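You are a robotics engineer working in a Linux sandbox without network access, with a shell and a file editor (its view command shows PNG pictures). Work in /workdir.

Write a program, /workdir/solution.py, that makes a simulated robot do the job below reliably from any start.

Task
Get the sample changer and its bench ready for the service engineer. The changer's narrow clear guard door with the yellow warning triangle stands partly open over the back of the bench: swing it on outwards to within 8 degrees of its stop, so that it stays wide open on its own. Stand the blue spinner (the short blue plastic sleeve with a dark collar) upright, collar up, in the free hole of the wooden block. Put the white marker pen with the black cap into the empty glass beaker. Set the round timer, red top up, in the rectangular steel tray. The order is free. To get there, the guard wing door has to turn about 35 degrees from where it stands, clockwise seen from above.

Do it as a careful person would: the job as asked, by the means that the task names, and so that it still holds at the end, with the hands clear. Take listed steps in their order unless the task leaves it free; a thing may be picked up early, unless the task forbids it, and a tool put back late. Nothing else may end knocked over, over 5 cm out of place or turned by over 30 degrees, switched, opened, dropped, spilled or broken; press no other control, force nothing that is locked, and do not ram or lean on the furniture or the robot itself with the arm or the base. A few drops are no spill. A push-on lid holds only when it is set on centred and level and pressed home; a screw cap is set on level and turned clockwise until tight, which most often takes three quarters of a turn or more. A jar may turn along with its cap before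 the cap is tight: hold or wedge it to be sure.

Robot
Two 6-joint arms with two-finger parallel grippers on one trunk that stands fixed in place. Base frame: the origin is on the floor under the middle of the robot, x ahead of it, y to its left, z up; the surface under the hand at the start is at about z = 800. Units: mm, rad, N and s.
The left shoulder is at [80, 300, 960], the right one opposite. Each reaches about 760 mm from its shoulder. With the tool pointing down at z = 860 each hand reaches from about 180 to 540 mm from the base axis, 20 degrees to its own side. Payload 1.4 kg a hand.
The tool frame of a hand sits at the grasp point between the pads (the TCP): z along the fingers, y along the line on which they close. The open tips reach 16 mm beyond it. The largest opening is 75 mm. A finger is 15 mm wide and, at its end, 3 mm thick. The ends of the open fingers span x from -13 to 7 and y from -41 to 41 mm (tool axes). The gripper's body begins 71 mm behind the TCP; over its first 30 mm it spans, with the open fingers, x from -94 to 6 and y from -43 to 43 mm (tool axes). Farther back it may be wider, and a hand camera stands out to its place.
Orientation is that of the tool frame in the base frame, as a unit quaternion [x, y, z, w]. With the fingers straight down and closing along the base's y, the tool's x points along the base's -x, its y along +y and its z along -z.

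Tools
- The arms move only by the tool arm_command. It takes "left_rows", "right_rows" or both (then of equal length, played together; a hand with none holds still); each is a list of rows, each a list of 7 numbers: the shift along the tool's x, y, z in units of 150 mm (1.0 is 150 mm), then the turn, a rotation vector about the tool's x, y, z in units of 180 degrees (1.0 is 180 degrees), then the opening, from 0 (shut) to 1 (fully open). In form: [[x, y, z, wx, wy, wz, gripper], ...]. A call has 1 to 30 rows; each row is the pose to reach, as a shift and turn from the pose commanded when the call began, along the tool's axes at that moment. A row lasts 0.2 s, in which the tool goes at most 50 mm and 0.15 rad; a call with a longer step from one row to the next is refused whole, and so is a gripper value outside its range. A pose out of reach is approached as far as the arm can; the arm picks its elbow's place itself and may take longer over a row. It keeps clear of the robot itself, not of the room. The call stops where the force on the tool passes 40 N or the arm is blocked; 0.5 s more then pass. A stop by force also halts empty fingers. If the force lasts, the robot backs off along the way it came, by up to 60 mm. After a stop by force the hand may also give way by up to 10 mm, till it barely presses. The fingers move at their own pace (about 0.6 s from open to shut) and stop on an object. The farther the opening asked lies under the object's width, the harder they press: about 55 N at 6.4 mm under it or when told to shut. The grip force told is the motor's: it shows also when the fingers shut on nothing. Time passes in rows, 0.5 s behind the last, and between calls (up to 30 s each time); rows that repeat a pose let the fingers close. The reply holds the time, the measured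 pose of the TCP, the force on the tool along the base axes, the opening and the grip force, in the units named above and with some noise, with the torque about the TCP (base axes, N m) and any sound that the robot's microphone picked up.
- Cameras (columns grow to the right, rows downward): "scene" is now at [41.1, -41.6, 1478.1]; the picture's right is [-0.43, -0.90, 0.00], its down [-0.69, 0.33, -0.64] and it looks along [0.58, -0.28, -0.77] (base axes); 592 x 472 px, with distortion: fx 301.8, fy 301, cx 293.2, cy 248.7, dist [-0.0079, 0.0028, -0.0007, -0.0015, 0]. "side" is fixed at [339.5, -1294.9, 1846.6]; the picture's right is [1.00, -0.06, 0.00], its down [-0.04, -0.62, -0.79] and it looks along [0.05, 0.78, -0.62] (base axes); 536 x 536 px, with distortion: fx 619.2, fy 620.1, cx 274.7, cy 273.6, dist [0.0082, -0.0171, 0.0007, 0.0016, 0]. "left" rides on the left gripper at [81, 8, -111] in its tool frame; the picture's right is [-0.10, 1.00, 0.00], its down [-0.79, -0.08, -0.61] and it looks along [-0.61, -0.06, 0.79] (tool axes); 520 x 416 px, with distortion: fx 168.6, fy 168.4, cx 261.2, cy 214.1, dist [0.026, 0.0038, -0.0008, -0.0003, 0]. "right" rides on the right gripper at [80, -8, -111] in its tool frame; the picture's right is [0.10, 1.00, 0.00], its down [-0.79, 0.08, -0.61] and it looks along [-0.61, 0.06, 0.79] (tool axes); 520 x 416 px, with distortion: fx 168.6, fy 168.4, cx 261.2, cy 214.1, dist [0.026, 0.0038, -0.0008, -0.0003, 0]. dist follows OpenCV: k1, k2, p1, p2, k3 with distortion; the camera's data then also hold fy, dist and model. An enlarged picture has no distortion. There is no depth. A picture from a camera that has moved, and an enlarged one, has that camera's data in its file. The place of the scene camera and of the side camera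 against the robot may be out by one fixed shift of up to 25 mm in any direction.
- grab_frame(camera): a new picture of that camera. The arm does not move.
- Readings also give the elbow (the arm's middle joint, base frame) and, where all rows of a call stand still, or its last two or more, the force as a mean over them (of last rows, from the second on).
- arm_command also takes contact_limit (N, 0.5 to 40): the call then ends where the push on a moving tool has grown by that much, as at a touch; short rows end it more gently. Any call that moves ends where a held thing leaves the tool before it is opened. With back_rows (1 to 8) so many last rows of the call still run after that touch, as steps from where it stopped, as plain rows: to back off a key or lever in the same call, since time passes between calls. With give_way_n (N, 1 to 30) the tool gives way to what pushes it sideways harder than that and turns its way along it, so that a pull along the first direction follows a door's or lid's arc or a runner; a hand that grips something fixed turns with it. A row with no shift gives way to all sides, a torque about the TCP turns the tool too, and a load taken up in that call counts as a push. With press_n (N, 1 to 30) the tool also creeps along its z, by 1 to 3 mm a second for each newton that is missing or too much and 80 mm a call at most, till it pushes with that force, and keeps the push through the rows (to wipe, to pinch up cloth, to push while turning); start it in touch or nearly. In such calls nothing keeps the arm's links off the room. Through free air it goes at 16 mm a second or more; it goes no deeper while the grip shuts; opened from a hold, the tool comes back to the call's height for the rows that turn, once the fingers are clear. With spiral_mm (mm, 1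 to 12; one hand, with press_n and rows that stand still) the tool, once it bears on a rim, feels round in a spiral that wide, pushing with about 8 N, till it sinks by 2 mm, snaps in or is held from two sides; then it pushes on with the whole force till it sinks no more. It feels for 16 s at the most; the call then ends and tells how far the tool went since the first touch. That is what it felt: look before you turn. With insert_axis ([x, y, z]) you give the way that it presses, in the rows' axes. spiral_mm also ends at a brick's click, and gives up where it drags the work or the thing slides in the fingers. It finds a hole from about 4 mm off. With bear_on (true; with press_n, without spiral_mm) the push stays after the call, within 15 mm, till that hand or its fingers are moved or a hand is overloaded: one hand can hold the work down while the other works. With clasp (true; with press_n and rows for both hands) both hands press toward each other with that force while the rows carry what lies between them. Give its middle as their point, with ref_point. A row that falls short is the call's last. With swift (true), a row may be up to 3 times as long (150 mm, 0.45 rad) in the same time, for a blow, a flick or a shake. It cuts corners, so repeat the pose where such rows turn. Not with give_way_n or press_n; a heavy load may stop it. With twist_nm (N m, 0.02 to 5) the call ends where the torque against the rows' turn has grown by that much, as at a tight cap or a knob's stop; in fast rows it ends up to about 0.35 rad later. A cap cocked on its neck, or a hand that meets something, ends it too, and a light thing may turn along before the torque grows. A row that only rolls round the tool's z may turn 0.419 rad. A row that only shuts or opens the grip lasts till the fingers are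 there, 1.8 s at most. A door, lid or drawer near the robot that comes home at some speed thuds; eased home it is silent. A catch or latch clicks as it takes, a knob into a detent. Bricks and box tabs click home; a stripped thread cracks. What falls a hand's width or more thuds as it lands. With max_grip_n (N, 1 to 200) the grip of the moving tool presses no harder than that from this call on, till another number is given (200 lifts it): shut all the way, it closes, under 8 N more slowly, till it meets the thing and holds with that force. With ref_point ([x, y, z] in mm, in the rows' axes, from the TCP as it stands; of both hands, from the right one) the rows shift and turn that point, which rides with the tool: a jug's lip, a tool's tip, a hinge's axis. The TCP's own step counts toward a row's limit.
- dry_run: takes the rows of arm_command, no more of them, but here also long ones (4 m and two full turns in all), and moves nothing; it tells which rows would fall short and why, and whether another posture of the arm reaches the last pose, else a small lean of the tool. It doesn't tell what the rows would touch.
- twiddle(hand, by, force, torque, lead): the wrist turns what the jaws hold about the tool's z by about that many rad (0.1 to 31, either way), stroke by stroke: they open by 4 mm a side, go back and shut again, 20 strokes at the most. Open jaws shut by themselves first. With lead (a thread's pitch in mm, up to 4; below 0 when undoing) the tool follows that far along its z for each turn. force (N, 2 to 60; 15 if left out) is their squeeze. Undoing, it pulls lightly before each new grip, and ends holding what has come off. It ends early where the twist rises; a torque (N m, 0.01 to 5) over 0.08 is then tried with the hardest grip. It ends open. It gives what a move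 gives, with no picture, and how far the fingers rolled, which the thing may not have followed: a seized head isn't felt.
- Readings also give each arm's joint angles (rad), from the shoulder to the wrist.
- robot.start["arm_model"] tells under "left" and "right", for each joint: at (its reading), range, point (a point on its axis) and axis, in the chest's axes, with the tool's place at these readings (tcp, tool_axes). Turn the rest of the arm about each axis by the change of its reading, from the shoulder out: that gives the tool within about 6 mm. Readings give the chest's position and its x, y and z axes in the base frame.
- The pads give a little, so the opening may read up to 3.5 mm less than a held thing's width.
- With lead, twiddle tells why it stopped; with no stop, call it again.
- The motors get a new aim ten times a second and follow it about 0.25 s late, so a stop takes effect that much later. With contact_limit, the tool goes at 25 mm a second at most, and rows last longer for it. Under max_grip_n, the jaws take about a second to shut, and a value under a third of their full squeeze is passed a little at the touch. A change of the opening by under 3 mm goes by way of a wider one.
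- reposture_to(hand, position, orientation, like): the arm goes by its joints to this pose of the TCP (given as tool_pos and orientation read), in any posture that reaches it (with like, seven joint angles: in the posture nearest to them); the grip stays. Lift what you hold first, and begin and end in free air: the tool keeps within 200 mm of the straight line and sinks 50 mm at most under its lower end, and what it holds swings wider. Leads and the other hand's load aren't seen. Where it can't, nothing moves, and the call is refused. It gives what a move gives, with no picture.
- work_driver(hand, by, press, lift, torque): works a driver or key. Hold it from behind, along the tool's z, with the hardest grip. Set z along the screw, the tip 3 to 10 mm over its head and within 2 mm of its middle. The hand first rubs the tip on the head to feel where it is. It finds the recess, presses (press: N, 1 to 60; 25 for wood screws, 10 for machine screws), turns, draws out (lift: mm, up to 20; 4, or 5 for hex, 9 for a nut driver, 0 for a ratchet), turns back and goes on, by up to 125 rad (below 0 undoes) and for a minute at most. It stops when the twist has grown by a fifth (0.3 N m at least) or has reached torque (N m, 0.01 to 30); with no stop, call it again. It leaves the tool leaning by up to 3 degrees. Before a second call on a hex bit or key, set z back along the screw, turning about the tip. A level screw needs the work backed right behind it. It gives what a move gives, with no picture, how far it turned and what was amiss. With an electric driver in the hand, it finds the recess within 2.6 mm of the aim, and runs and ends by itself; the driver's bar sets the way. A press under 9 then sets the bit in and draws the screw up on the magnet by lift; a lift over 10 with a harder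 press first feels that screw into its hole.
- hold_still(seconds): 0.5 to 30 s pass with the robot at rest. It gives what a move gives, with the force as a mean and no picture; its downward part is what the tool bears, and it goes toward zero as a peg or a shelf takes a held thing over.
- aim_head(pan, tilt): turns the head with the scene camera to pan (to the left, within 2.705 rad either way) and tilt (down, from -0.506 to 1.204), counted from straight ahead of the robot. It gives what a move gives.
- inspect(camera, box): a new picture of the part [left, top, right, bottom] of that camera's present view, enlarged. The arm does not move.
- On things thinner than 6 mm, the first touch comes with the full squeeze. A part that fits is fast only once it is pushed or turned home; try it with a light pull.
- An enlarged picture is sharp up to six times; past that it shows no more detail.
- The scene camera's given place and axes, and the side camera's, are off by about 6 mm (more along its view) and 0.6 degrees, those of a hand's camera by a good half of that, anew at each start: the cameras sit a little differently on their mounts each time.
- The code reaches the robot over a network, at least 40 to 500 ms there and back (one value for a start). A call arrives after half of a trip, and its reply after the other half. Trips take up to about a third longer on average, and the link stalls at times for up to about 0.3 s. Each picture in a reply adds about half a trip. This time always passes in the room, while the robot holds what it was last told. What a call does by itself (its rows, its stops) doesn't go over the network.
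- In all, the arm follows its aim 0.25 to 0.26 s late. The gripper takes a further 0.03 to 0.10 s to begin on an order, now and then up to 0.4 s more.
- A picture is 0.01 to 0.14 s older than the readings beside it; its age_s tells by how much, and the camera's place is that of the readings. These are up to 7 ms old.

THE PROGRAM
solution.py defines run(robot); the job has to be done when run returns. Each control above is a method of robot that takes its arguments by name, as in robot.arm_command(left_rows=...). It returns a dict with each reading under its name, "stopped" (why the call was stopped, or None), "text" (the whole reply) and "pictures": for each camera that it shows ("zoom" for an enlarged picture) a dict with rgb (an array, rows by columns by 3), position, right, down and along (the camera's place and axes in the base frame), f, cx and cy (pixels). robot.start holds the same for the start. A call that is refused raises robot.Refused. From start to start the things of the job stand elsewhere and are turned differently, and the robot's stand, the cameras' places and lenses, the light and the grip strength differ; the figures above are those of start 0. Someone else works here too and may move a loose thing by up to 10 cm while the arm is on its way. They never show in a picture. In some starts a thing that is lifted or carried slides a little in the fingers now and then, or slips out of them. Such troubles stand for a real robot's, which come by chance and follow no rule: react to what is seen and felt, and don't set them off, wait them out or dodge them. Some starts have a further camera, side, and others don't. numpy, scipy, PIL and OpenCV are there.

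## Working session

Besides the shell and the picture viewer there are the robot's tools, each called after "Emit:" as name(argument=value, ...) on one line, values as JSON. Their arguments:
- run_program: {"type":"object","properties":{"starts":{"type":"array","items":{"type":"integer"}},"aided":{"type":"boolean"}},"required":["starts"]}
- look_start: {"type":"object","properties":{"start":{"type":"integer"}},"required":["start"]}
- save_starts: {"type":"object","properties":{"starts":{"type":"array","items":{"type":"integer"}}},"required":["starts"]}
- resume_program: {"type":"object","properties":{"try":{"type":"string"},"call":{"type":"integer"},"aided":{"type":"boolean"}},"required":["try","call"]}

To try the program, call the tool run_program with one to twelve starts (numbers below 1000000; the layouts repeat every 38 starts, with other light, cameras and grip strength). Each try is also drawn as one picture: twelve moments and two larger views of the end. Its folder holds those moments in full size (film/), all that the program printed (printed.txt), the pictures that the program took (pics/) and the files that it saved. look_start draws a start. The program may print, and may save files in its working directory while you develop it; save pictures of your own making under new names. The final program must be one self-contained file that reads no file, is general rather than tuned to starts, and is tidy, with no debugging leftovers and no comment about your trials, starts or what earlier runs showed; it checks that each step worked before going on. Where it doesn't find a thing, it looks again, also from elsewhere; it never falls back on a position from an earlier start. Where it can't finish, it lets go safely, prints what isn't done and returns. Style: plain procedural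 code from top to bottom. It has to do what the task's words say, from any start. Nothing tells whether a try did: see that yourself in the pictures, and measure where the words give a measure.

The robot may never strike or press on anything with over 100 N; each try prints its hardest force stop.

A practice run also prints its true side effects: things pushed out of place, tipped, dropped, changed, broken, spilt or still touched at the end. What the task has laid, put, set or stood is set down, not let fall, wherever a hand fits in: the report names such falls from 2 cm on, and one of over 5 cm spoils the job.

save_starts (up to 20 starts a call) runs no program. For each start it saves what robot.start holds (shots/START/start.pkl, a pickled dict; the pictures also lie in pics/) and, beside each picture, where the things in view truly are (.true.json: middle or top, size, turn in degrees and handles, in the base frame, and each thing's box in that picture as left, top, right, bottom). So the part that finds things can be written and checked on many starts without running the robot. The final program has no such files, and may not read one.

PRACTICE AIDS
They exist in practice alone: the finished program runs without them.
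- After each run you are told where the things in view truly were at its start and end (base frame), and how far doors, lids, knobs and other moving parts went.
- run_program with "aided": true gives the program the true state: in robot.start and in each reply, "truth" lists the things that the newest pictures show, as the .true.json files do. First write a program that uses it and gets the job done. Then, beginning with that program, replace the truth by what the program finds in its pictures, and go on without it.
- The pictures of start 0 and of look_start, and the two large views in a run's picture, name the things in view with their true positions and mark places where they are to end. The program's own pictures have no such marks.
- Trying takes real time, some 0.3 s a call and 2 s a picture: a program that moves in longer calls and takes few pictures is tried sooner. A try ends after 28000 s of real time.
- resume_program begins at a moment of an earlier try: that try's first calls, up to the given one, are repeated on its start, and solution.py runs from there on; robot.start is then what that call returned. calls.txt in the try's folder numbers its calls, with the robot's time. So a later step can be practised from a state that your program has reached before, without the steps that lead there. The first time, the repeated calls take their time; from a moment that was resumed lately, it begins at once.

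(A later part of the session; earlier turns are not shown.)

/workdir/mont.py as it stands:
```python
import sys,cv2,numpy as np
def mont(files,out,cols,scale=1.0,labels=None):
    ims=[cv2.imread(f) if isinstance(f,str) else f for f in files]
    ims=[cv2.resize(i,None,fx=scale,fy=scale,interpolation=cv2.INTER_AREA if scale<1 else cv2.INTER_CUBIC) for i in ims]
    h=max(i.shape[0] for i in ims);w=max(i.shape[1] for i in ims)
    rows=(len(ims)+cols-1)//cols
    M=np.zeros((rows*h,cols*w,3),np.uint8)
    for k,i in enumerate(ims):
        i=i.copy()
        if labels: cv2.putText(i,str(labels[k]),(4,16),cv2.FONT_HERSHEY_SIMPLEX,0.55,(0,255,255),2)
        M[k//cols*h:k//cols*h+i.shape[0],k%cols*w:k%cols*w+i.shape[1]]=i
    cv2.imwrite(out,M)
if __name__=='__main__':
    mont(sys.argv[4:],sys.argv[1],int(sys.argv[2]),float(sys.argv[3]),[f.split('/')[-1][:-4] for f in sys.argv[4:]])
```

View /workdir/v/m.png

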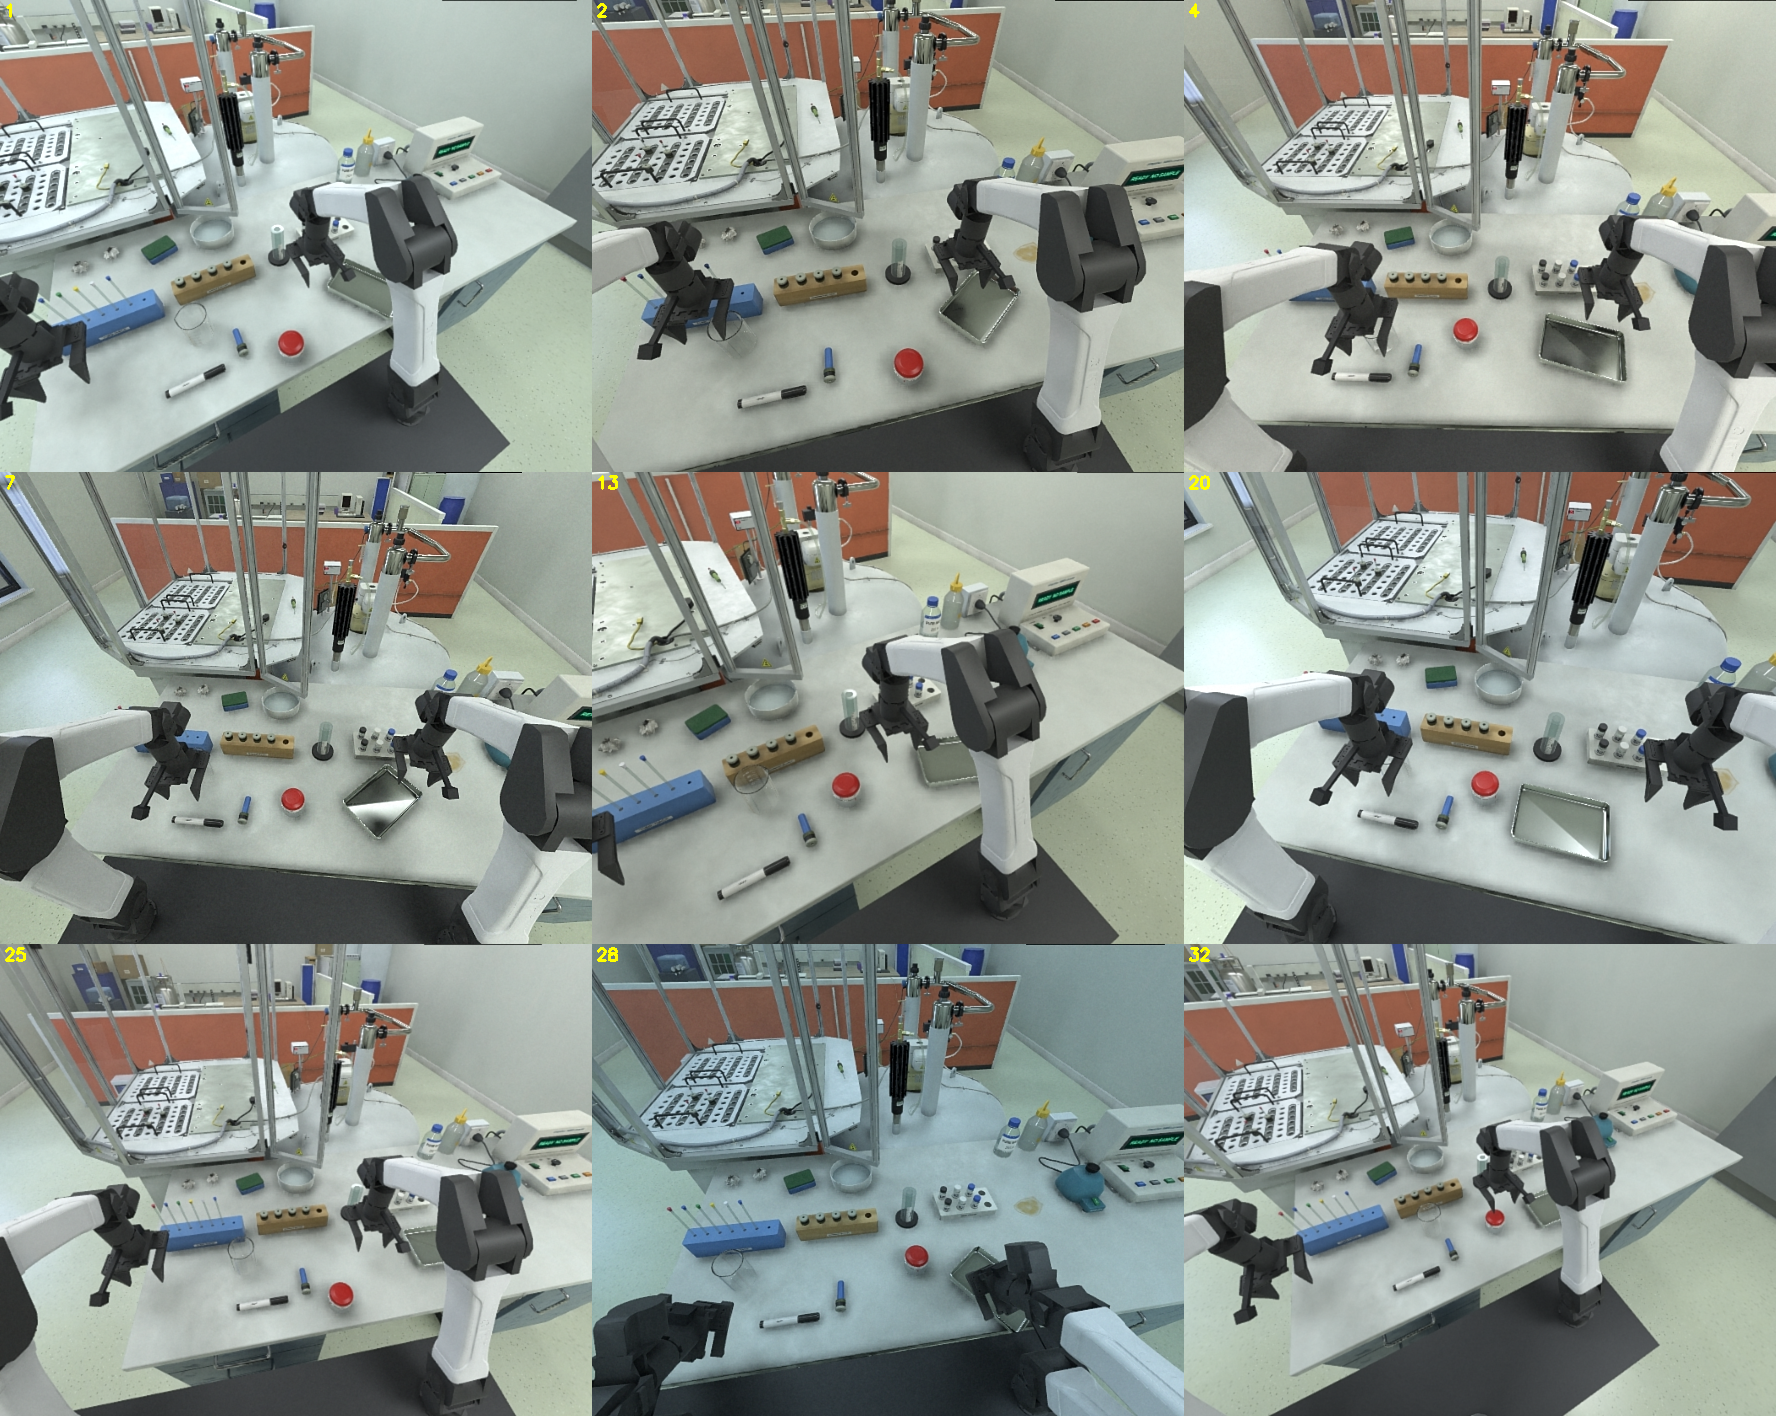

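```bash
cd /workdir; grep -h -o '{"name": "dial"[^}]*}' shots/*/pics/*.true.json | head -3;  grep -h -o '{"name": "bare spinner"[^}]*}' shots/*/pics/*.true.json | head -3; grep -h -o '{"name": "top bench drawer"[^}]*}' shots/*/pics/*.true.json | head -2
python3 -c "
import pickle
for i in range(38):
    s=pickle.load(open(f'shots/{i}/start.pkl','rb'));p=s['pictures']
    print(i,p['scene']['position'],p['scene']['f'],p['scene']['rgb'].shape,p['left']['f'],p['left']['rgb'].shape,p['right']['f'],s['chest position'],s['left_orientation'], p['side']['position'])
" | head -40
cat > solution.py <<'E'
import numpy as np, pickle
def proj(p,X):
    d=np.array(X,float)-p['position']; z=d@p['along']
    return p['cx']+p['f']*(d@p['right'])/z, p['cy']+p['f']*(d@p['down'])/z
def run(robot):
    r=robot.aim_head(pan=-0.1,tilt=0.9)
    print(r['text']); print(r.keys(), r['pictures'].keys())
    r=robot.grab_frame(camera='scene'); print(r['text']); print(r.keys())
    p=r['pictures']['scene']
    T={t['name']:t for t in r['truth']}
    for n,h in [('spare spinner',30),('marker pen',49),('lab beaker',49),('kitchen timer',30),('parts tray',60),('free spinner block hole',60)]:
        c=T[n].get('centre',T[n].get('top'))
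        if 'hole' in n: c=[c[0],c[1]+70,c[2]+30]
        u,v=proj(p,c)
        z=robot.inspect(camera='scene',box=[u-h,v-h*.8,u+h,v+h*.8])
        print(z['text'],{a:(b.shape if a=='rgb' else b) for a,b in z['pictures']['zoom'].items()})
    r=robot.aim_head(pan=0.0,tilt=0.35)
    r=robot.grab_frame(camera='scene');p=r['pictures']['scene']
    u,v=proj(p,[760,0,1000]); z=robot.inspect(camera='scene',box=[u-90,v-72,u+90,v+72])
    u,v=proj(p,[760,0,1300]); z=robot.inspect(camera='scene',box=[u-90,v-72,u+90,v+72])
    p=robot.start['pictures']['side']
    u,v=proj(p,[700,0,1000]); z=robot.inspect(camera='side',box=[u-100,v-100,min(u+100,535),v+100])
    u,v=proj(p,[420,0,830]); z=robot.inspect(camera='side',box=[u-90,v-90,u+90,v+90])
E
```

```text
{"name": "dial", "centre": [286.0, -157.0, 848.0], "moves": "turns", "axis": [0.0, 0.0, -1.0], "pivot": [286.0, -157.0, 839.0], "now": 0.0, "shut_open": [0.0, 355.0]}
{"name": "dial", "centre": [286.0, -157.0, 848.0], "moves": "turns", "axis": [0.0, 0.0, -1.0], "pivot": [286.0, -157.0, 839.0], "now": 0.0, "shut_open": [0.0, 355.0], "box": [441, -22, 555, 100]}
{"name": "dial", "centre": [286.0, -157.0, 848.0], "moves": "turns", "axis": [0.0, 0.0, -1.0], "pivot": [286.0, -157.0, 839.0], "now": 0.0, "shut_open": [0.0, 355.0], "box": [278, 330, 304, 358]}
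{"name": "bare spinner", "centre": [520.0, 240.0, 843.0], "size": [25.0, 25.0, 74.0], "yaw": -90.0, "tilt": 0, "foot_top_z": [806.0, 880.0], "box": [215, 267, 235, 295]}
{"name": "bare spinner", "centre": [520.0, 195.0, 843.0], "size": [25.0, 25.0, 74.0], "yaw": -71.0, "tilt": 0, "foot_top_z": [806.0, 880.0]}
{"name": "bare spinner", "centre": [520.0, 240.0, 843.0], "size": [25.0, 25.0, 74.0], "yaw": -90.0, "tilt": 0, "foot_top_z": [806.0, 880.0]}
{"name": "top bench drawer", "centre": [391.0, 240.0, 648.0], "handles": [[166.0, 240.0, 706.0]], "moves": "slides", "axis": [-1.0, 0.0, 0.0], "now": 0.0, "shut_open": [0.0, 380.0]}
{"name": "top bench drawer", "centre": [391.0, 240.0, 648.0], "handles": [[166.0, 240.0, 706.0]], "moves": "slides", "axis": [-1.0, 0.0, 0.0], "now": 0.0, "shut_open": [0.0, 380.0]}
0 [  41.1  -41.6 1478.1] 301.8 (472, 592, 3) 168.6 (416, 520, 3) 168.6 [0.1, -0.0, 959.9] [0.004, 1.0, 0.004, -0.001] [  339.5 -1294.9  1846.6]
1 [  43.5  -46.5 1483.8] 267.6 (472, 592, 3) 168.6 (416, 520, 3) 168.6 [0.1, -0.1, 960.1] [0.005, 1.0, 0.003, 0.003] [ 159.4  465.8 1794.8]
2 [  50.8  -21.8 1481.6] 289.5 (472, 592, 3) 168.6 (416, 520, 3) 168.6 [-0.1, 0.0, 959.9] [0.003, 1.0, -0.004, -0.001] [  47.  -458.5 1850.8]
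3 [  30.5  -55.3 1475.5] 254.0 (472, 592, 3) 168.6 (416, 520, 3) 168.6 [-0.1, 0.1, 960.1] [0.004, 1.0, 0.002, -0.006] [1016.1 -798.4 1590.3]
4 [  55.2    2.  1484.4] 273.6 (472, 592, 3) 168.6 (416, 520, 3) 168.6 [0.3, -0.1, 960.1] [0.0, 1.0, 0.002, 0.006] [ 493.9 -813.4 2116.3]
5 [  51.4  -20.2 1482. ] 252.0 (472, 592, 3) 168.6 (416, 520, 3) 168.6 [-0.1, -0.0, 959.8] [0.0, 1.0, 0.002, 0.003] [ 1183.7 -1233.4  2006.9]
6 [  46.7  -34.1 1481. ] 309.6 (472, 592, 3) 168.6 (416, 520, 3) 168.6 [-0.1, -0.1, 959.9] [0.004, 1.0, -0.003, 0.003] [ 656.4  537.9 1751.5]
7 [  53.5    7.5 1482.5] 246.5 (472, 592, 3) 168.6 (416, 520, 3) 168.6 [-0.1, -0.1, 960.0] [0.001, 1.0, 0.003, 0.0] [ 240.3 -619.7 1761.4]
8 [  47.7  -33.9 1482.2] 279.8 (472, 592, 3) 168.6 (416, 520, 3) 168.6 [0.0, -0.1, 959.8] [0.003, 1.0, -0.003, 0.001] [ 274.3  468.2 1836.5]
9 [  48.2  -25.7 1479.5] 298.6 (472, 592, 3) 168.6 (416, 520, 3) 168.6 [-0.0, 0.1, 960.0] [0.004, 1.0, -0.003, 0.002] [ 925.4 -637.3 2148.5]
10 [  42.7  -40.8 1479.5] 290.0 (472, 592, 3) 168.6 (416, 520, 3) 168.6 [0.1, -0.1, 960.0] [0.0, 1.0, 0.003, 0.002] [  184.2 -1588.   2051.2]
11 [  50.7    1.5 1478.3] 246.7 (472, 592, 3) 168.6 (416, 520, 3) 168.6 [-0.1, 0.0, 959.9] [0.005, 1.0, 0.003, 0.002] [ 675.3 -720.1 1697.7]
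12 [  40.9  -38.3 1476.1] 255.3 (472, 592, 3) 168.6 (416, 520, 3) 168.6 [0.1, -0.1, 959.9] [0.001, 1.0, -0.004, 0.002] [-113.7 -437.9 1864.7]
13 [  40.3  -48.3 1481.1] 315.6 (472, 592, 3) 168.6 (416, 520, 3) 168.6 [0.1, 0.0, 960.1] [0.005, 1.0, 0.002, 0.001] [1012.1 -600.8 1737.2]
14 [  47.1  -32.5 1480.7] 305.3 (472, 592, 3) 168.6 (416, 520, 3) 168.6 [0.0, 0.0, 960.1] [-0.001, 1.0, -0.001, 0.001] [ 763.2  408.9 1806.5]
15 [  44.2  -42.4 1482.3] 289.8 (472, 592, 3) 168.6 (416, 520, 3) 168.6 [-0.1, 0.0, 960.1] [0.004, 1.0, 0.004, 0.001] [ 895.3 -762.4 1658.7]
16 [  53.8  -14.  1483.8] 291.3 (472, 592, 3) 168.6 (416, 520, 3) 168.6 [-0.1, -0.0, 960.1] [0.0, 1.0, -0.001, 0.001] [ 843.8 -429.3 1862.3]
17 [  46.3  -29.1 1478.5] 305.2 (472, 592, 3) 168.6 (416, 520, 3) 168.6 [0.1, 0.1, 960.0] [0.005, 1.0, 0.003, -0.001] [ -685.  -1052.5  2049.2]
18 [  45.4  -32.  1478.5] 314.2 (472, 592, 3) 168.6 (416, 520, 3) 168.6 [-0.0, -0.0, 960.1] [0.002, 1.0, 0.003, 0.003] [ 558.6  580.8 1739.5]
19 [  48.6  -31.8 1482.4] 243.0 (472, 592, 3) 168.6 (416, 520, 3) 168.6 [0.1, -0.1, 960.0] [0.0, 1.0, 0.003, 0.0] [ 551.3 -689.4 1720.1]
20 [  48.1   19.5 1477.6] 307.9 (472, 592, 3) 168.6 (416, 520, 3) 168.6 [-0.0, 0.0, 960.2] [0.0, 1.0, 0.003, 0.001] [ 786.2 -639.8 1605.8]
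21 [  48.3  -26.9 1480.1] 317.6 (472, 592, 3) 168.6 (416, 520, 3) 168.6 [-0.0, -0.1, 960.1] [0.003, 1.0, -0.004, 0.001] [ 851.9 -446.4 1850.8]
22 [5.0400e+01 1.4000e+00 1.4779e+03] 248.0 (472, 592, 3) 168.6 (416, 520, 3) 168.6 [-0.1, 0.3, 959.8] [0.005, 1.0, 0.002, 0.004] [ 686.9 -704.1 1713.3]
23 [  49.3  -31.2 1483.2] 283.6 (472, 592, 3) 168.6 (416, 520, 3) 168.6 [-0.1, 0.0, 960.1] [-0.001, 1.0, -0.003, 0.003] [-796.1 -901.9 1995.9]
24 [  37.2  -52.2 1480.4] 260.0 (472, 592, 3) 168.6 (416, 520, 3) 168.6 [-0.0, 0.0, 960.0] [0.004, 1.0, 0.004, -0.001] [ 709.9  510.  1780.4]
25 [  55.   -17.5 1486.3] 250.6 (472, 592, 3) 168.6 (416, 520, 3) 168.6 [0.0, 0.1, 960.1] [0.004, 1.0, 0.004, -0.006] [ 294.2  478.8 1833.3]
26 [  50.9    6.8 1478.9] 310.3 (472, 592, 3) 168.6 (416, 520, 3) 168.6 [-0.0, -0.0, 960.0] [0.001, 1.0, 0.003, 0.002] [ 431.5 -651.6 1756.8]
27 [  50.7  -11.7 1479.2] 270.1 (472, 592, 3) 168.6 (416, 520, 3) 168.6 [-0.0, -0.1, 959.9] [0.001, 1.0, 0.003, 0.001] [ 722.4 -702.8 1618.8]
28 [  52.4  -14.4 1481.9] 264.2 (472, 592, 3) 168.6 (416, 520, 3) 168.6 [0.2, -0.1, 960.0] [0.131, 0.927, 0.049, 0.347] [ 716. -942. 1975.]
29 [  47.   -36.1 1482.5] 320.4 (472, 592, 3) 168.6 (416, 520, 3) 168.6 [-0.1, -0.2, 960.0] [0.004, 1.0, 0.001, 0.001] [ 119.4  467.7 1775.3]
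30 [  34.1  -54.7 1478.6] 233.9 (472, 592, 3) 168.6 (416, 520, 3) 168.6 [-0.1, -0.2, 960.0] [0.001, 1.0, -0.005, 0.003] [ 829.2 -533.4 1837.4]
31 [  51.4  -19.9 1481.8] 240.6 (472, 592, 3) 168.6 (416, 520, 3) 168.6 [-0.0, -0.1, 960.0] [0.002, 1.0, -0.003, 0.001] [ 1238.  -1153.1  2164.3]
32 [  42.   -41.7 1479.2] 234.6 (472, 592, 3) 168.6 (416, 520, 3) 168.6 [0.0, -0.0, 959.9] [0.001, 1.0, -0.004, -0.003] [ 214.3 -920.6 1645. ]
33 [  44.3  -35.2 1478.6] 266.9 (472, 592, 3) 168.6 (416, 520, 3) 168.6 [-0.1, -0.0, 960.0] [0.004, 1.0, 0.002, 0.001] [1029.4 -586.4 2157.9]
34 [  44.   -40.7 1481. ] 292.5 (472, 592, 3) 168.6 (416, 520, 3) 168.6 [0.1, 0.1, 960.0] [0.001, 1.0, -0.004, -0.004] [ 431.8  550.7 1784.3]
35 [  47.5  -25.9 1478.8] 302.2 (472, 592, 3) 168.6 (416, 520, 3) 168.6 [0.0, -0.1, 960.1] [0.004, 1.0, 0.004, 0.003] [ 591.2  597.6 1703. ]
36 [  49.5  -30.1 1482.9] 255.3 (472, 592, 3) 168.6 (416, 520, 3) 168.6 [-0.1, 0.0, 960.0] [0.005, 1.0, 0.003, 0.0] [-285.3 -868.2 1909.2]
37 [  51.4  -18.3 1481.5] 277.5 (472, 592, 3) 168.6 (416, 520, 3) 168.6 [0.1, 0.0, 960.0] [0.0, 1.0, 0.003, 0.002] [ 651.  -721.6 1710.9]
```

Emit:
run_program(starts=[2], aided=true)

```text
start 2: the program ran to its end; ended at 4 s after 14 calls; force stops 0; side effects: none; picture: runs/003_start2/film.png
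truly, at the start (base frame, mm): guard wing door middle [761.0, -8.0, 1194.0], turned to 65.0 degrees (shut 0.0, open 100.0); spare spinner middle [313.0, 51.0, 811.0], turned -90.0 degrees; free spinner block hole top [520.0, -40.0, 806.0], turned -90.0 degrees; marker pen middle [270.0, 170.0, 809.0], turned -90.0 degrees; lab beaker middle [410.0, 252.0, 847.0], turned -128.0 degrees; kitchen timer middle [265.0, -117.0, 817.0], turned -120.0 degrees; parts tray middle [388.0, -343.0, 812.0], turned -55.0 degrees; empty blue-capped tube middle [505.0, 266.0, 895.0], turned -90.0 degrees; filled yellow-capped tube middle [505.0, 330.0, 895.0], turned -90.0 degrees; tube rack middle [505.0, 330.0, 835.0], turned -90.0 degrees; filled green-capped tube middle [505.0, 362.0, 895.0], turned -90.0 degrees; vial cap middle [535.0, -286.0, 861.0], turned -90.0 degrees; vial cap middle [535.0, -332.0, 861.0], turned -90.0 degrees; filled blue-capped tube middle [505.0, 394.0, 895.0], turned -90.0 degrees; sample vial middle [535.0, -286.0, 834.0], turned -90.0 degrees; tube cap middle [505.0, 266.0, 982.0], turned -90.0 degrees
truly, at the end (base frame, mm): guard wing door middle [761.0, -8.0, 1194.0], turned to 65.0 degrees (shut 0.0, open 100.0); spare spinner middle [313.0, 51.0, 811.0], turned -90.0 degrees; free spinner block hole top [520.0, -40.0, 806.0], turned -90.0 degrees; marker pen middle [270.0, 170.0, 809.0], turned -90.0 degrees; lab beaker middle [410.0, 252.0, 847.0], turned -128.0 degrees; kitchen timer middle [265.0, -117.0, 817.0], turned -120.0 degrees; parts tray middle [388.0, -343.0, 812.0], turned -55.0 degrees; empty blue-capped tube middle [505.0, 266.0, 895.0], turned -90.0 degrees; filled yellow-capped tube middle [505.0, 330.0, 895.0],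 turned -90.0 degrees; tube rack middle [505.0, 330.0, 835.0], turned -90.0 degrees; filled green-capped tube middle [505.0, 362.0, 895.0], turned -90.0 degrees; vial cap middle [535.0, -286.0, 861.0], turned -90.0 degrees; vial cap middle [535.0, -332.0, 861.0], turned -90.0 degrees; filled blue-capped tube middle [505.0, 394.0, 895.0], turned -90.0 degrees; sample vial middle [535.0, -286.0, 834.0], turned -90.0 degrees; tube cap middle [505.0, 266.0, 982.0], turned -90.0 degrees
truly, parts that move: guard wing door turns from 0 (shut) to 100 (open) degrees: 65 at the start, 65 to 65 on the way, 65 at the end
 1.628, 1.04, 1.578, -0.005]
right_elbow: [199.1, -299.0, 1196.0]
chest position: [-0.1, 0.0, 959.9]
chest axes: [[1.0, 0.0, 0.0], [0.0, 1.0, 0.0], [0.0, 0.0, 1.0]]
head pan, tilt: [-0.099, 0.902]
dict_keys(['stopped', 'text', 'time', 'left_tool_pos', 'left_orientation', 'left_ft_force', 'left_moment', 'left_opening', 'left_gripper_force', 'left_joint angles', 'left_elbow', 'right_tool_pos', 'right_orientation', 'right_ft_force', 'right_moment', 'right_opening', 'right_gripper_force', 'right_joint angles', 'right_elbow', 'chest position', 'chest axes', 'head pan, tilt', 'truth', 'pictures']) dict_keys([])
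taken
dict_keys(['stopped', 'text', 'taken', 'truth', 'pictures'])
9.85 times; it has an f, cx and cy of its own {'position': array([  48.1,   -9.4, 1475.7]), 'right': array([-0.0993, -0.9951,  0.    ]), 'down': array([-0.7808,  0.0779, -0.6199]), 'along': array([ 0.6168, -0.0616, -0.7847]), 'f': 2850.6, 'cx': 657.0, 'cy': -644.1, 'age_s': 0.02, 'rgb': (476, 592, 3)}
6.02 times; it has an f, cx and cy of its own {'position': array([  48.1,   -9.4, 1475.7]), 'right': array([-0.0993, -0.9951,  0.    ]), 'down': array([-0.7808,  0.0779, -0.6199]), 'along': array([ 0.6168, -0.0616, -0.7847]), 'f': 1743.0, 'cx': 835.1, 'cy': -447.7, 'age_s': 0.037, 'rgb': (476, 592, 3)}
6.03 times; it has an f, cx and cy of its own {'position': array([  48.1,   -9.4, 1475.7]), 'right': array([-0.0993, -0.9951,  0.    ]), 'down': array([-0.7808,  0.0779, -0.6199]), 'along': array([ 0.6168, -0.0616, -0.7847]), 'f': 1746.2, 'cx': 1034.2, 'cy': -81.5, 'age_s': 0.024, 'rgb': (476, 592, 3)}
9.81 times; it has an f, cx and cy of its own {'position': array([  48.1,   -9.4, 1475.7]), 'right': array([-0.0993, -0.9951,  0.    ]), 'down': array([-0.7808,  0.0779, -0.6199]), 'along': array([ 0.6168, -0.0615, -0.7847]), 'f': 2841.1, 'cx': -75.5, 'cy': -764.6, 'age_s': 0.022, 'rgb': (476, 592, 3)}
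4.89 times; it has an f, cx and cy of its own {'position': array([  48.1,   -9.4, 1475.7]), 'right': array([-0.0993, -0.9951,  0.    ]), 'down': array([-0.7808,  0.0779, -0.6199]), 'along': array([ 0.6168, -0.0615, -0.7847]), 'f': 1415.3, 'cx': -269.2, 'cy': 9.5, 'age_s': 0.039, 'rgb': (476, 592, 3)}
4.93 times; it has an f, cx and cy of its own {'position': array([  48.1,   -9.4, 1475.7]), 'right': array([-0.0993, -0.9951,  0.    ]), 'down': array([-0.7808,  0.0779, -0.6199]), 'along': array([ 0.6168, -0.0615, -0.7847]), 'f': 1428.4, 'cx': 451.1, 'cy': 181.6, 'age_s': 0.046, 'rgb': (476, 592, 3)}
```

```bash
cd /workdir; ls runs/003_start2 runs/003_start2/pics; python3 mont.py v/m.png 3 1 $(ls runs/003_start2/pics/*zoom*.png | head -6); python3 mont.py v/m2.png 3 1 $(ls runs/003_start2/pics/*scene.png | tail -1) $(ls runs/003_start2/pics/*zoom*.png | tail -4); cat runs/003_start2/calls.txt
```

```text
runs/003_start2:
calls.txt
film
film.png
pics
printed.txt
solution.py

runs/003_start2/pics:
000_left.json
000_left.png
000_right.json
000_right.png
000_scene.json
000_scene.png
000_side.json
000_side.png
002_scene.json
002_scene.png
003_zoom.json
003_zoom.png
004_zoom.json
004_zoom.png
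005_zoom.json
005_zoom.png
006_zoom.json
006_zoom.png
007_zoom.json
007_zoom.png
008_zoom.json
008_zoom.png
010_scene.json
010_scene.png
011_zoom.json
011_zoom.png
012_zoom.json
012_zoom.png
013_zoom.json
013_zoom.png
014_zoom.json
014_zoom.png
1 1.2 s aim_head
2 1.2 s grab_frame
3 1.4 s inspect
4 1.5 s inspect
5 1.6 s inspect
6 1.8 s inspect
7 1.9 s inspect
8 2.1 s inspect
9 3.6 s aim_head
10 3.7 s grab_frame
11 3.8 s inspect
12 4.0 s inspect
13 4.1 s inspect
14 4.2 s inspect
```

View /workdir/v/m.png

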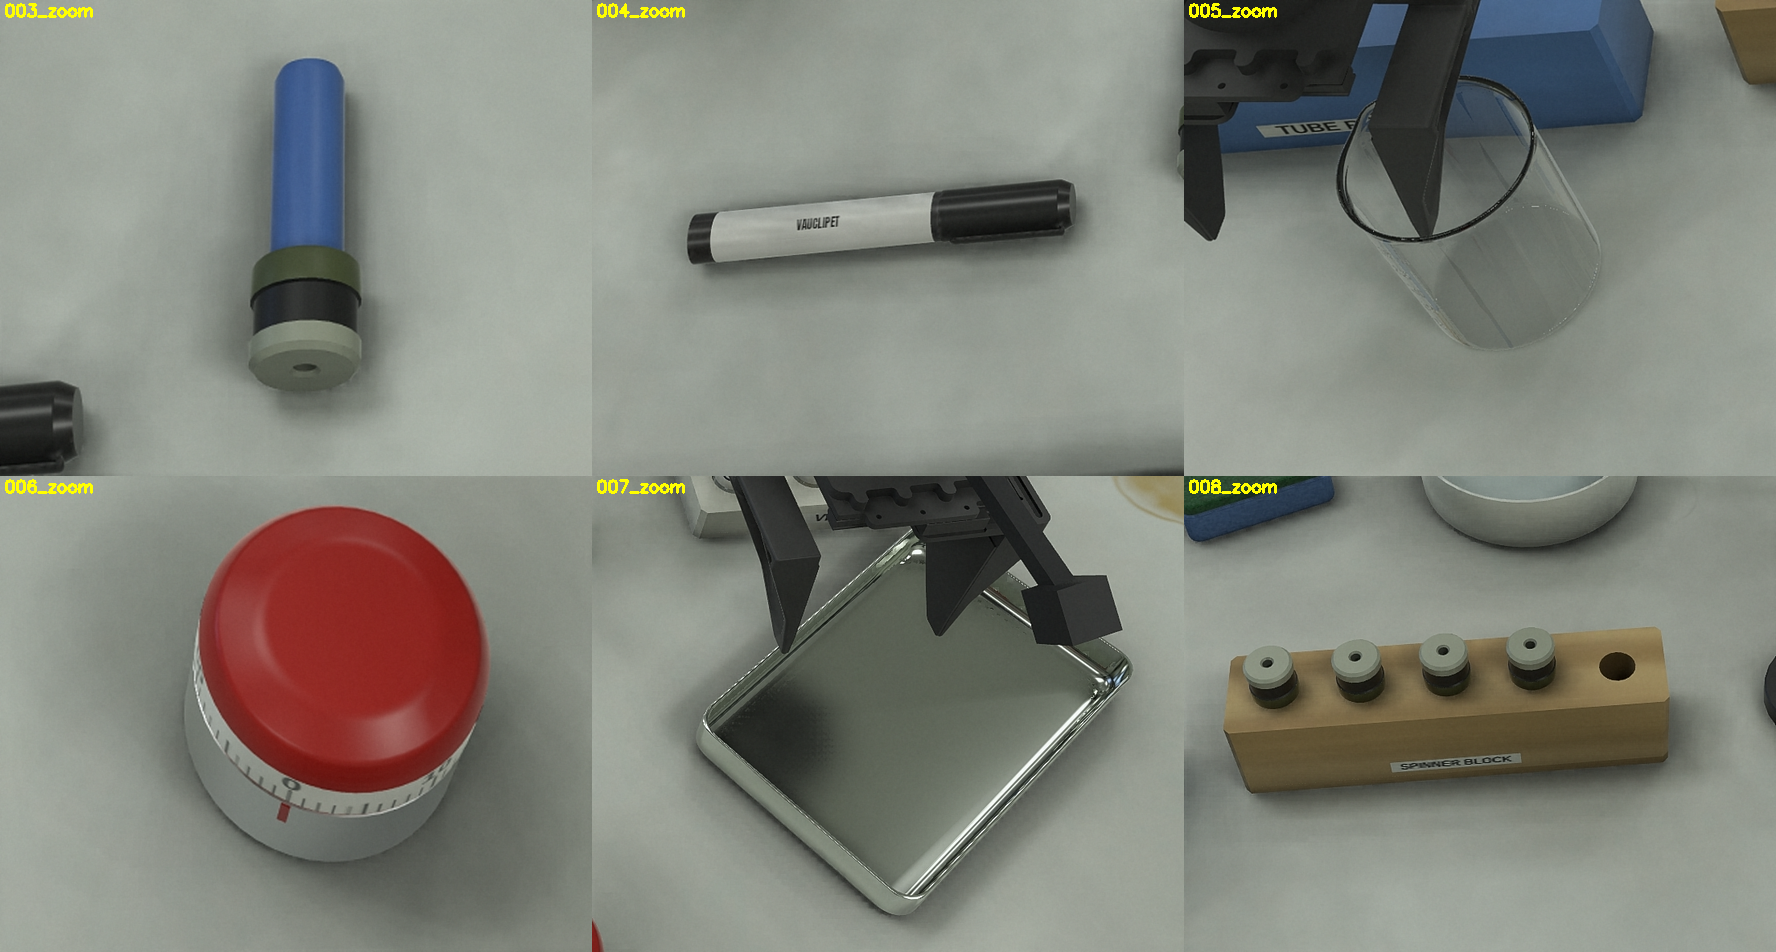

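View /workdir/v/m2.png

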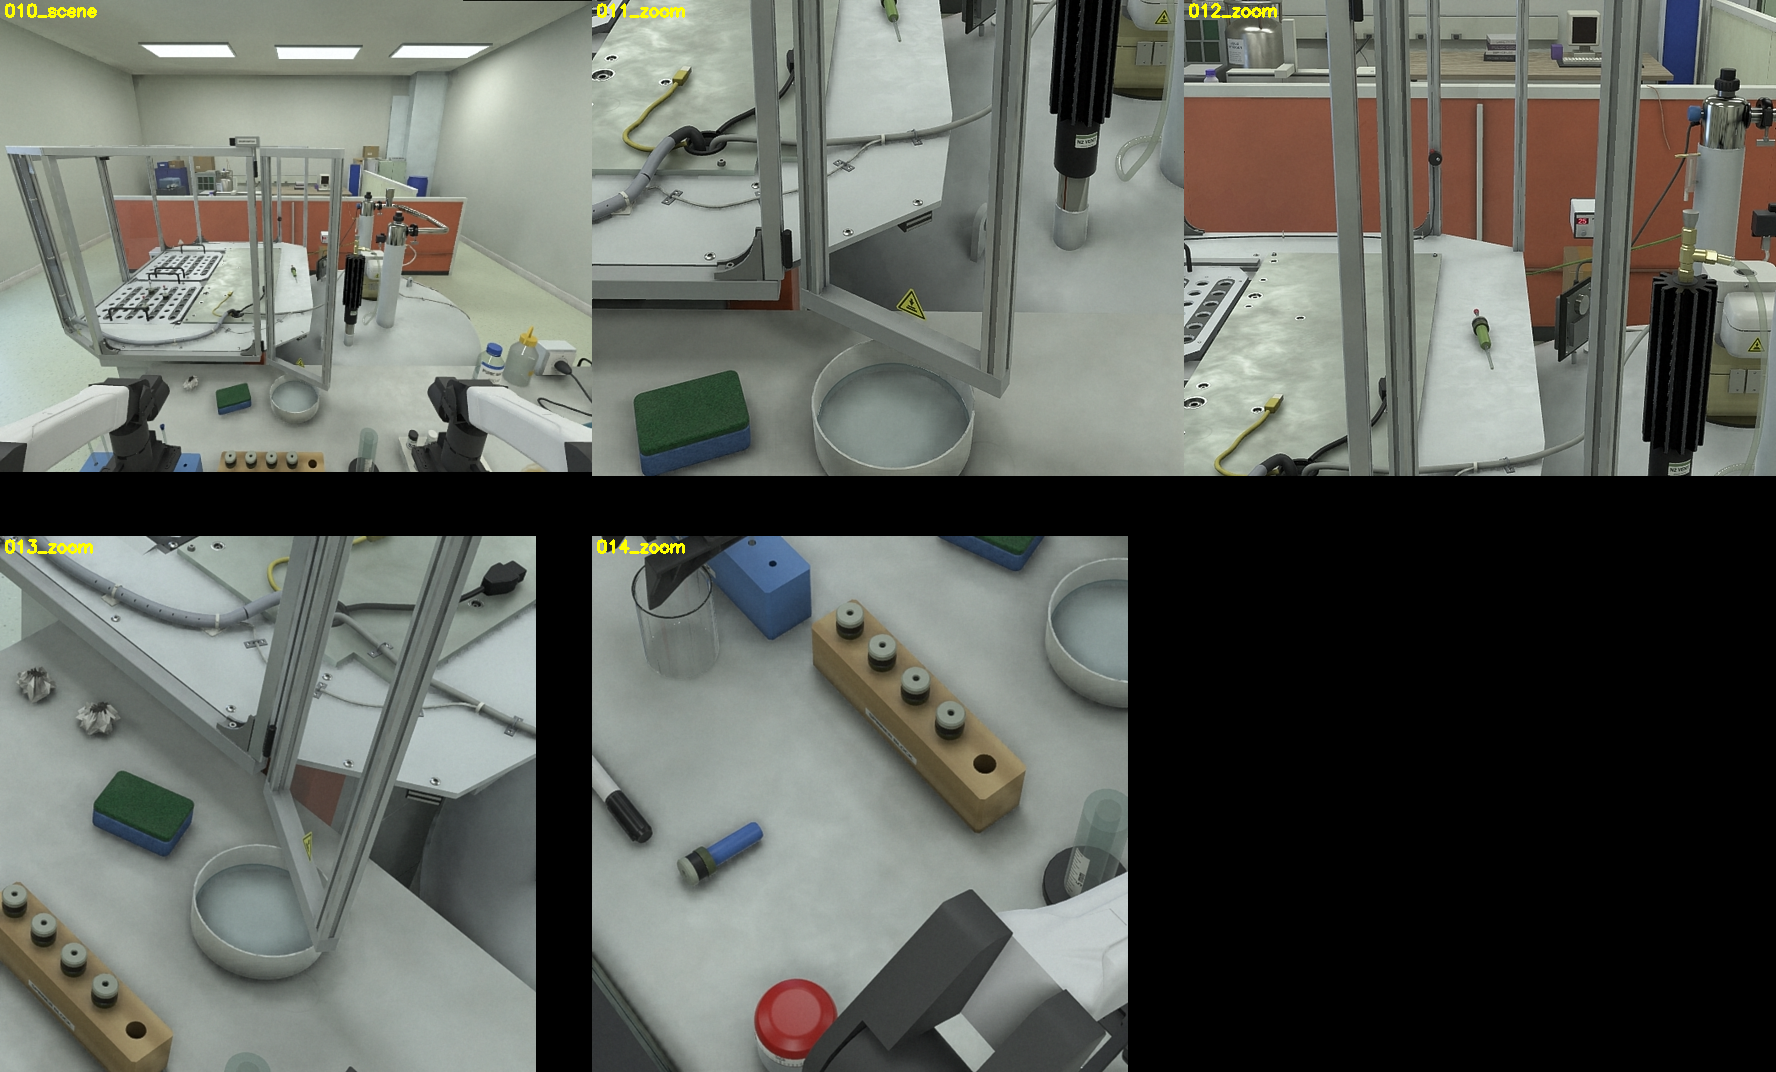

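```bash
cd /workdir; cat > kin.py <<'E'
import numpy as np, pickle, time
from scipy.spatial.transform import Rotation as Rot
def rot(v): return Rot.from_rotvec(v).as_matrix()
def axrot(a,t):
    x,y,z=a;c,s=np.cos(t),np.sin(t);C=1-c
    return np.array([[c+x*x*C,x*y*C-z*s,x*z*C+y*s],[y*x*C+z*s,c+y*y*C,y*z*C-x*s],[z*x*C-y*s,z*y*C+x*s,c+z*z*C]])
J=[0,1,3,4,5,6]
class Arm:
    def __init__(s,st,h):
        m=st['arm_model'][h]; o=np.array(st['chest position'])
        s.at=np.array(m['at'])[J]; s.rng=np.array(m['range'])[J]; s.pt=np.array(m['point'])[J]+o
        s.ax=np.array(m['axis'])[J]; s.ax/=np.linalg.norm(s.ax,axis=1)[:,None]
        s.tcp=np.array(m['tcp'])+o; s.R=Rot.from_matrix(np.array(m['tool_axes']).T).as_matrix()
    def fk(s,q,full=False):
        R=np.eye(3);t=np.zeros(3);P=[];A=[]
        for i in range(6):
            P.append(R@s.pt[i]+t);A.append(R@s.ax[i])
            Q=axrot(s.ax[i],q[i]-s.at[i]); t=R@(s.pt[i]-Q@s.pt[i])+t; R=R@Q
        p=R@s.tcp+t
        return (p,R@s.R,np.array(P),np.array(A)) if full else (p,R@s.R)
    def ik(s,p,R,q0=None,n=40):
        q=np.array([0,.47,1.63,1.04,1.57,0.]) if q0 is None else np.array(q0,float)
        for k in range(n):
            p1,R1,P,A=s.fk(q,True)
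            e=np.r_[(p-p1)/200,Rot.from_matrix(R@R1.T).as_rotvec()]
            if np.abs(e).max()<1e-3: return q,float(np.min(np.minimum(q-s.rng[:,0],s.rng[:,1]-q)))
            Jm=np.vstack([np.cross(A,p1-P).T/200,A.T])
            d=Jm.T@np.linalg.solve(Jm@Jm.T+1e-3*np.eye(6),e)
            q=q+d*min(1,.5/np.abs(d).max())
        return q,-9
def tool(az,tilt):
    "camera side toward azimuth az; tilt>0 leans fingers toward camera side"
    x=np.array([np.cos(az),np.sin(az),0]);z=np.array([0,0,-1.]);y=np.cross(z,x)
    return np.array([x,y,z]).T@axrot([0,1,0],tilt)
if __name__=='__main__':
    st=pickle.load(open('shots/0/start.pkl','rb'));A={h:Arm(st,h) for h in('left','right')}
    s=pickle.load(open('shots/28/start.pkl','rb'))
    for h in A: print(A[h].fk(np.array(s[h+'_joint angles'])[J])[0],s[h+'_tool_pos'],s[h+'_joint angles'])
    d=np.radians
    print('spinner direct B grasp tilt 30')
    for p in [(313,-99),(313,-49),(313,51),(313,151),(363,-99),(363,-49)]:
        for h in A:
            sg=1 if h=='right' else -1
            best=max((A[h].ik(np.array([p[0]-22,p[1],818.]),tool(0,d(30)),[1,.5,1.6,1,1.57,r]) for r in(-1.8,1.8)),key=lambda t:t[1])
            print(p,h,np.round(best[0],2),round(best[1],2))
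    print('B grasp by azimuth, right arm')
    for p in [(300,-100),(260,-150),(300,0),(350,-100)]:
        print(p,[(az,round(max(A['right'].ik(np.array([*p,818.]),tool(d(az),d(30)),[.5,.5,1.6,1,1.57,r])[1] for r in(-1.2,1.2)),2)) for az in range(-180,180,30)])
    print('insertion; az = direction of the fingers')
    for p in [(520,-190),(520,-140),(520,-40),(520,60),(570,-140),(570,-190)]:
        for h in A:
          print(p,h,[(az,min(round(A[h].ik(np.array([*p,z]),tool(d(az+180),d(-60)),[.5,.5,1.6,0,1.57,0])[1],2) for z in(870,950))) for az in range(-75,80,15)])
E
python3 kin.py
```

```text
[249.5255601  312.99594056 880.90703691] [249.2, 312.8, 880.9] [-0.005, -0.899, 0.0, 2.847, 0.476, 1.569, -0.284]
[ 237.58346473 -312.89831772  869.26700176] [237.6, -312.9, 869.8] [-0.007, -0.904, 0.0, 2.871, 0.506, 1.566, -0.288]
spinner direct B grasp tilt 30
(313, -99) left [ 1.3   0.73  1.69  0.57  2.07 -1.88] 0.18
(313, -99) right [ 1.07  0.18  2.6   0.09  2.03 -2.13] -0.07
(313, -49) left [ 1.27  0.58  1.96  0.43  2.07 -1.92] 0.14
(313, -49) right [ 1.16  0.32  2.4   0.2   2.05 -2.04] 0.02
(313, 51) left [ 1.16  0.31  2.41  0.19  2.05 -2.04] 0.02
(313, 51) right [ 1.27  0.59  1.95  0.44  2.07 -1.92] 0.14
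(313, 151) left [ 0.94  0.03  2.8  -0.01  1.99 -2.28] -0.22
(313, 151) right [ 1.33  0.9   1.36  0.74  2.08 -1.84] 0.22
(363, -99) left [ 1.19  0.77  1.62  0.54  2.05 -2.  ] 0.06
(363, -99) right [ 0.9   0.25  2.51  0.03  1.97 -2.31] -0.25
(363, -49) left [ 1.14  0.62  1.89  0.39  2.04 -2.06] 0.0
(363, -49) right [ 1.    0.37  2.33  0.14  2.01 -2.2 ] -0.14
B grasp by azimuth, right arm
(300, -100) [(-180, 0.24), (-150, 0.11), (-120, 0.13), (-90, 0.31), (-60, 0.61), (-30, 0.54), (0, -0.11), (30, -0.84), (60, -0.59), (90, 0.13), (120, 0.74), (150, 0.5)]
(260, -150) [(-180, 0.39), (-150, 0.3), (-120, 0.34), (-90, 0.48), (-60, 0.73), (-30, 0.56), (0, -0.06), (30, -0.88), (60, -0.42), (90, 0.32), (120, 0.75), (150, 0.59)]
(300, 0) [(-180, 0.06), (-150, -9), (-120, -9), (-90, -0.1), (-60, 0.29), (-30, 0.68), (0, 0.06), (30, -0.61), (60, -0.89), (90, -0.22), (120, 0.43), (150, 0.47)]
(350, -100) [(-180, 0.05), (-150, -0.09), (-120, -0.01), (-90, 0.24), (-60, 0.61), (-30, 0.38), (0, -0.28), (30, -0.98), (60, -0.5), (90, 0.18), (120, 0.74), (150, 0.34)]
insertion; az = direction of the fingers
(520, -190) left [(-75, 0.52), (-60, 0.8), (-45, 0.86), (-30, 0.76), (-15, 0.29), (0, -9), (15, -9), (30, -9), (45, -9), (60, -9), (75, -9)]
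(520, -190) right [(-75, -9), (-60, 0.29), (-45, 0.56), (-30, 0.74), (-15, 0.91), (0, 0.82), (15, 0.8), (30, 0.83), (45, 0.93), (60, 0.69), (75, 0.54)]
(520, -140) left [(-75, 0.94), (-60, 1.13), (-45, 1.19), (-30, 1.15), (-15, 0.98), (0, 0.57), (15, -9), (30, -9), (45, -9), (60, -9), (75, -9)]
(520, -140) right [(-75, -9), (-60, -0.04), (-45, 0.52), (-30, 0.67), (-15, 0.89), (0, 0.91), (15, 0.86), (30, 0.88), (45, 0.95), (60, 0.78), (75, 0.59)]
(520, -40) left [(-75, 0.84), (-60, 1.09), (-45, 1.23), (-30, 1.22), (-15, 1.13), (0, 0.87), (15, 0.66), (30, -9), (45, -9), (60, -9), (75, -9)]
(520, -40) right [(-75, -9), (-60, -9), (-45, -9), (-30, 0.57), (-15, 0.74), (0, 0.98), (15, 1.09), (30, 1.06), (45, 1.09), (60, 0.96), (75, 0.73)]
(520, 60) left [(-75, 0.7), (-60, 0.93), (-45, 1.05), (-30, 1.01), (-15, 1.03), (0, 1.01), (15, 0.77), (30, 0.58), (45, 0.18), (60, -9), (75, -9)]
(520, 60) right [(-75, -9), (-60, -9), (-45, -9), (-30, -9), (-15, 0.65), (0, 0.85), (15, 1.11), (30, 1.26), (45, 1.25), (60, 1.12), (75, 0.87)]
(570, -140) left [(-75, -9), (-60, 0.71), (-45, 0.84), (-30, 0.81), (-15, 0.56), (0, -9), (15, -9), (30, -9), (45, -9), (60, -9), (75, -9)]
(570, -140) right [(-75, -9), (-60, -9), (-45, 0.54), (-30, 0.7), (-15, 0.93), (0, 1.13), (15, 1.09), (30, 1.11), (45, 1.01), (60, 0.77), (75, 0.59)]
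(570, -190) left [(-75, -9), (-60, -9), (-45, -9), (-30, -9), (-15, -9), (0, -9), (15, -9), (30, -9), (45, -9), (60, -9), (75, -9)]
(570, -190) right [(-75, -9), (-60, 0.19), (-45, 0.59), (-30, 0.77), (-15, 1.02), (0, 1.04), (15, 1.02), (30, 1.07), (45, 0.92), (60, 0.69), (75, 0.54)]
```

```bash
cd /workdir; cat > e1.py <<'E'
def pose(r,h): return np.array(r[h+'_tool_pos']),Rot.from_quat(r[h+'_orientation']).as_matrix()
def run(robot):
    S={'r':robot.start}
    A={h:Arm(robot.start,h) for h in('left','right')}
    log=[]
    def step(h,p,R,g=1,v=35,w=.12,**k):
        p=np.array(p,float);p0,R0=pose(S['r'],h)
        d=R0.T@(p-p0);a=Rot.from_matrix(R0.T@R).as_rotvec()
        n=int(max(1,np.ceil(np.linalg.norm(d)/v),np.ceil(np.linalg.norm(a)/w)))
        rows=[[*(d*i/n/150),*(a*i/n/np.pi),g] for i in range(1,n+1)]
        r=robot.arm_command(**{h+'_rows':rows},**k);S['r']=r
        p1,R1=pose(r,h)
        print(h,n,'err',np.round(p1-p,1),np.round(np.degrees(Rot.from_matrix(R1@R.T).as_rotvec()),2),r[h+'_ft_force'],r['stopped'],list(r['pictures']),r['time'])
    def go(h,p,R,g=1,n=3):
        for i in range(n): step(h,p,R,g)
        r=robot.grab_frame(camera=h);log.append((S['r'],r))
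        print(S['r'][h+'_joint angles'])
    d=np.radians
    print(robot.dry_run(right_rows=[[0,0,-1,0,0,0,1],[-3,0,-1,0,0,0,1]])['text'])
    step('left',[330,400,1050],tool(d(180),0))
    go('right',[350,-250,1000],tool(d(180),0))
    go('right',[265,-117,930],tool(d(210),0))
    go('right',[330,-117,960],tool(d(270),0))
    go('right',[330,-50,930],tool(d(130),0))
    go('right',[330,-50,930],tool(d(310),d(30)))
    go('right',[430,-50,960],tool(d(210),d(-30)))
    go('right',[520,-40,960],tool(d(210),d(-60)))
    robot.grab_frame(camera='scene')
    go('right',[520,-40,930],tool(d(210),d(-60)))
    for dp in ([1,0,0],[2,0,0],[3,0,0],[2,0,0],[1,0,0],[0,0,0],[0,1,0],[0,2,0],[0,3,0],[0,0,0],[0,0,2],[0,0,4],[0,0,0]):
        step('right',np.array([520,-40,930])+dp,tool(d(210),d(-60)))
    go('right',[520,-40,930],tool(d(210),d(-60)),g=0.3,n=1)
    print(S['r']['text'])
    go('right',[450,-140,1000],tool(d(210),d(-60)),n=1)
    pickle.dump(log,open('log.pkl','wb'))
E
sed '/^if __name__/,$d' kin.py > solution.py; cat e1.py >> solution.py
```

```text
(no output)
```

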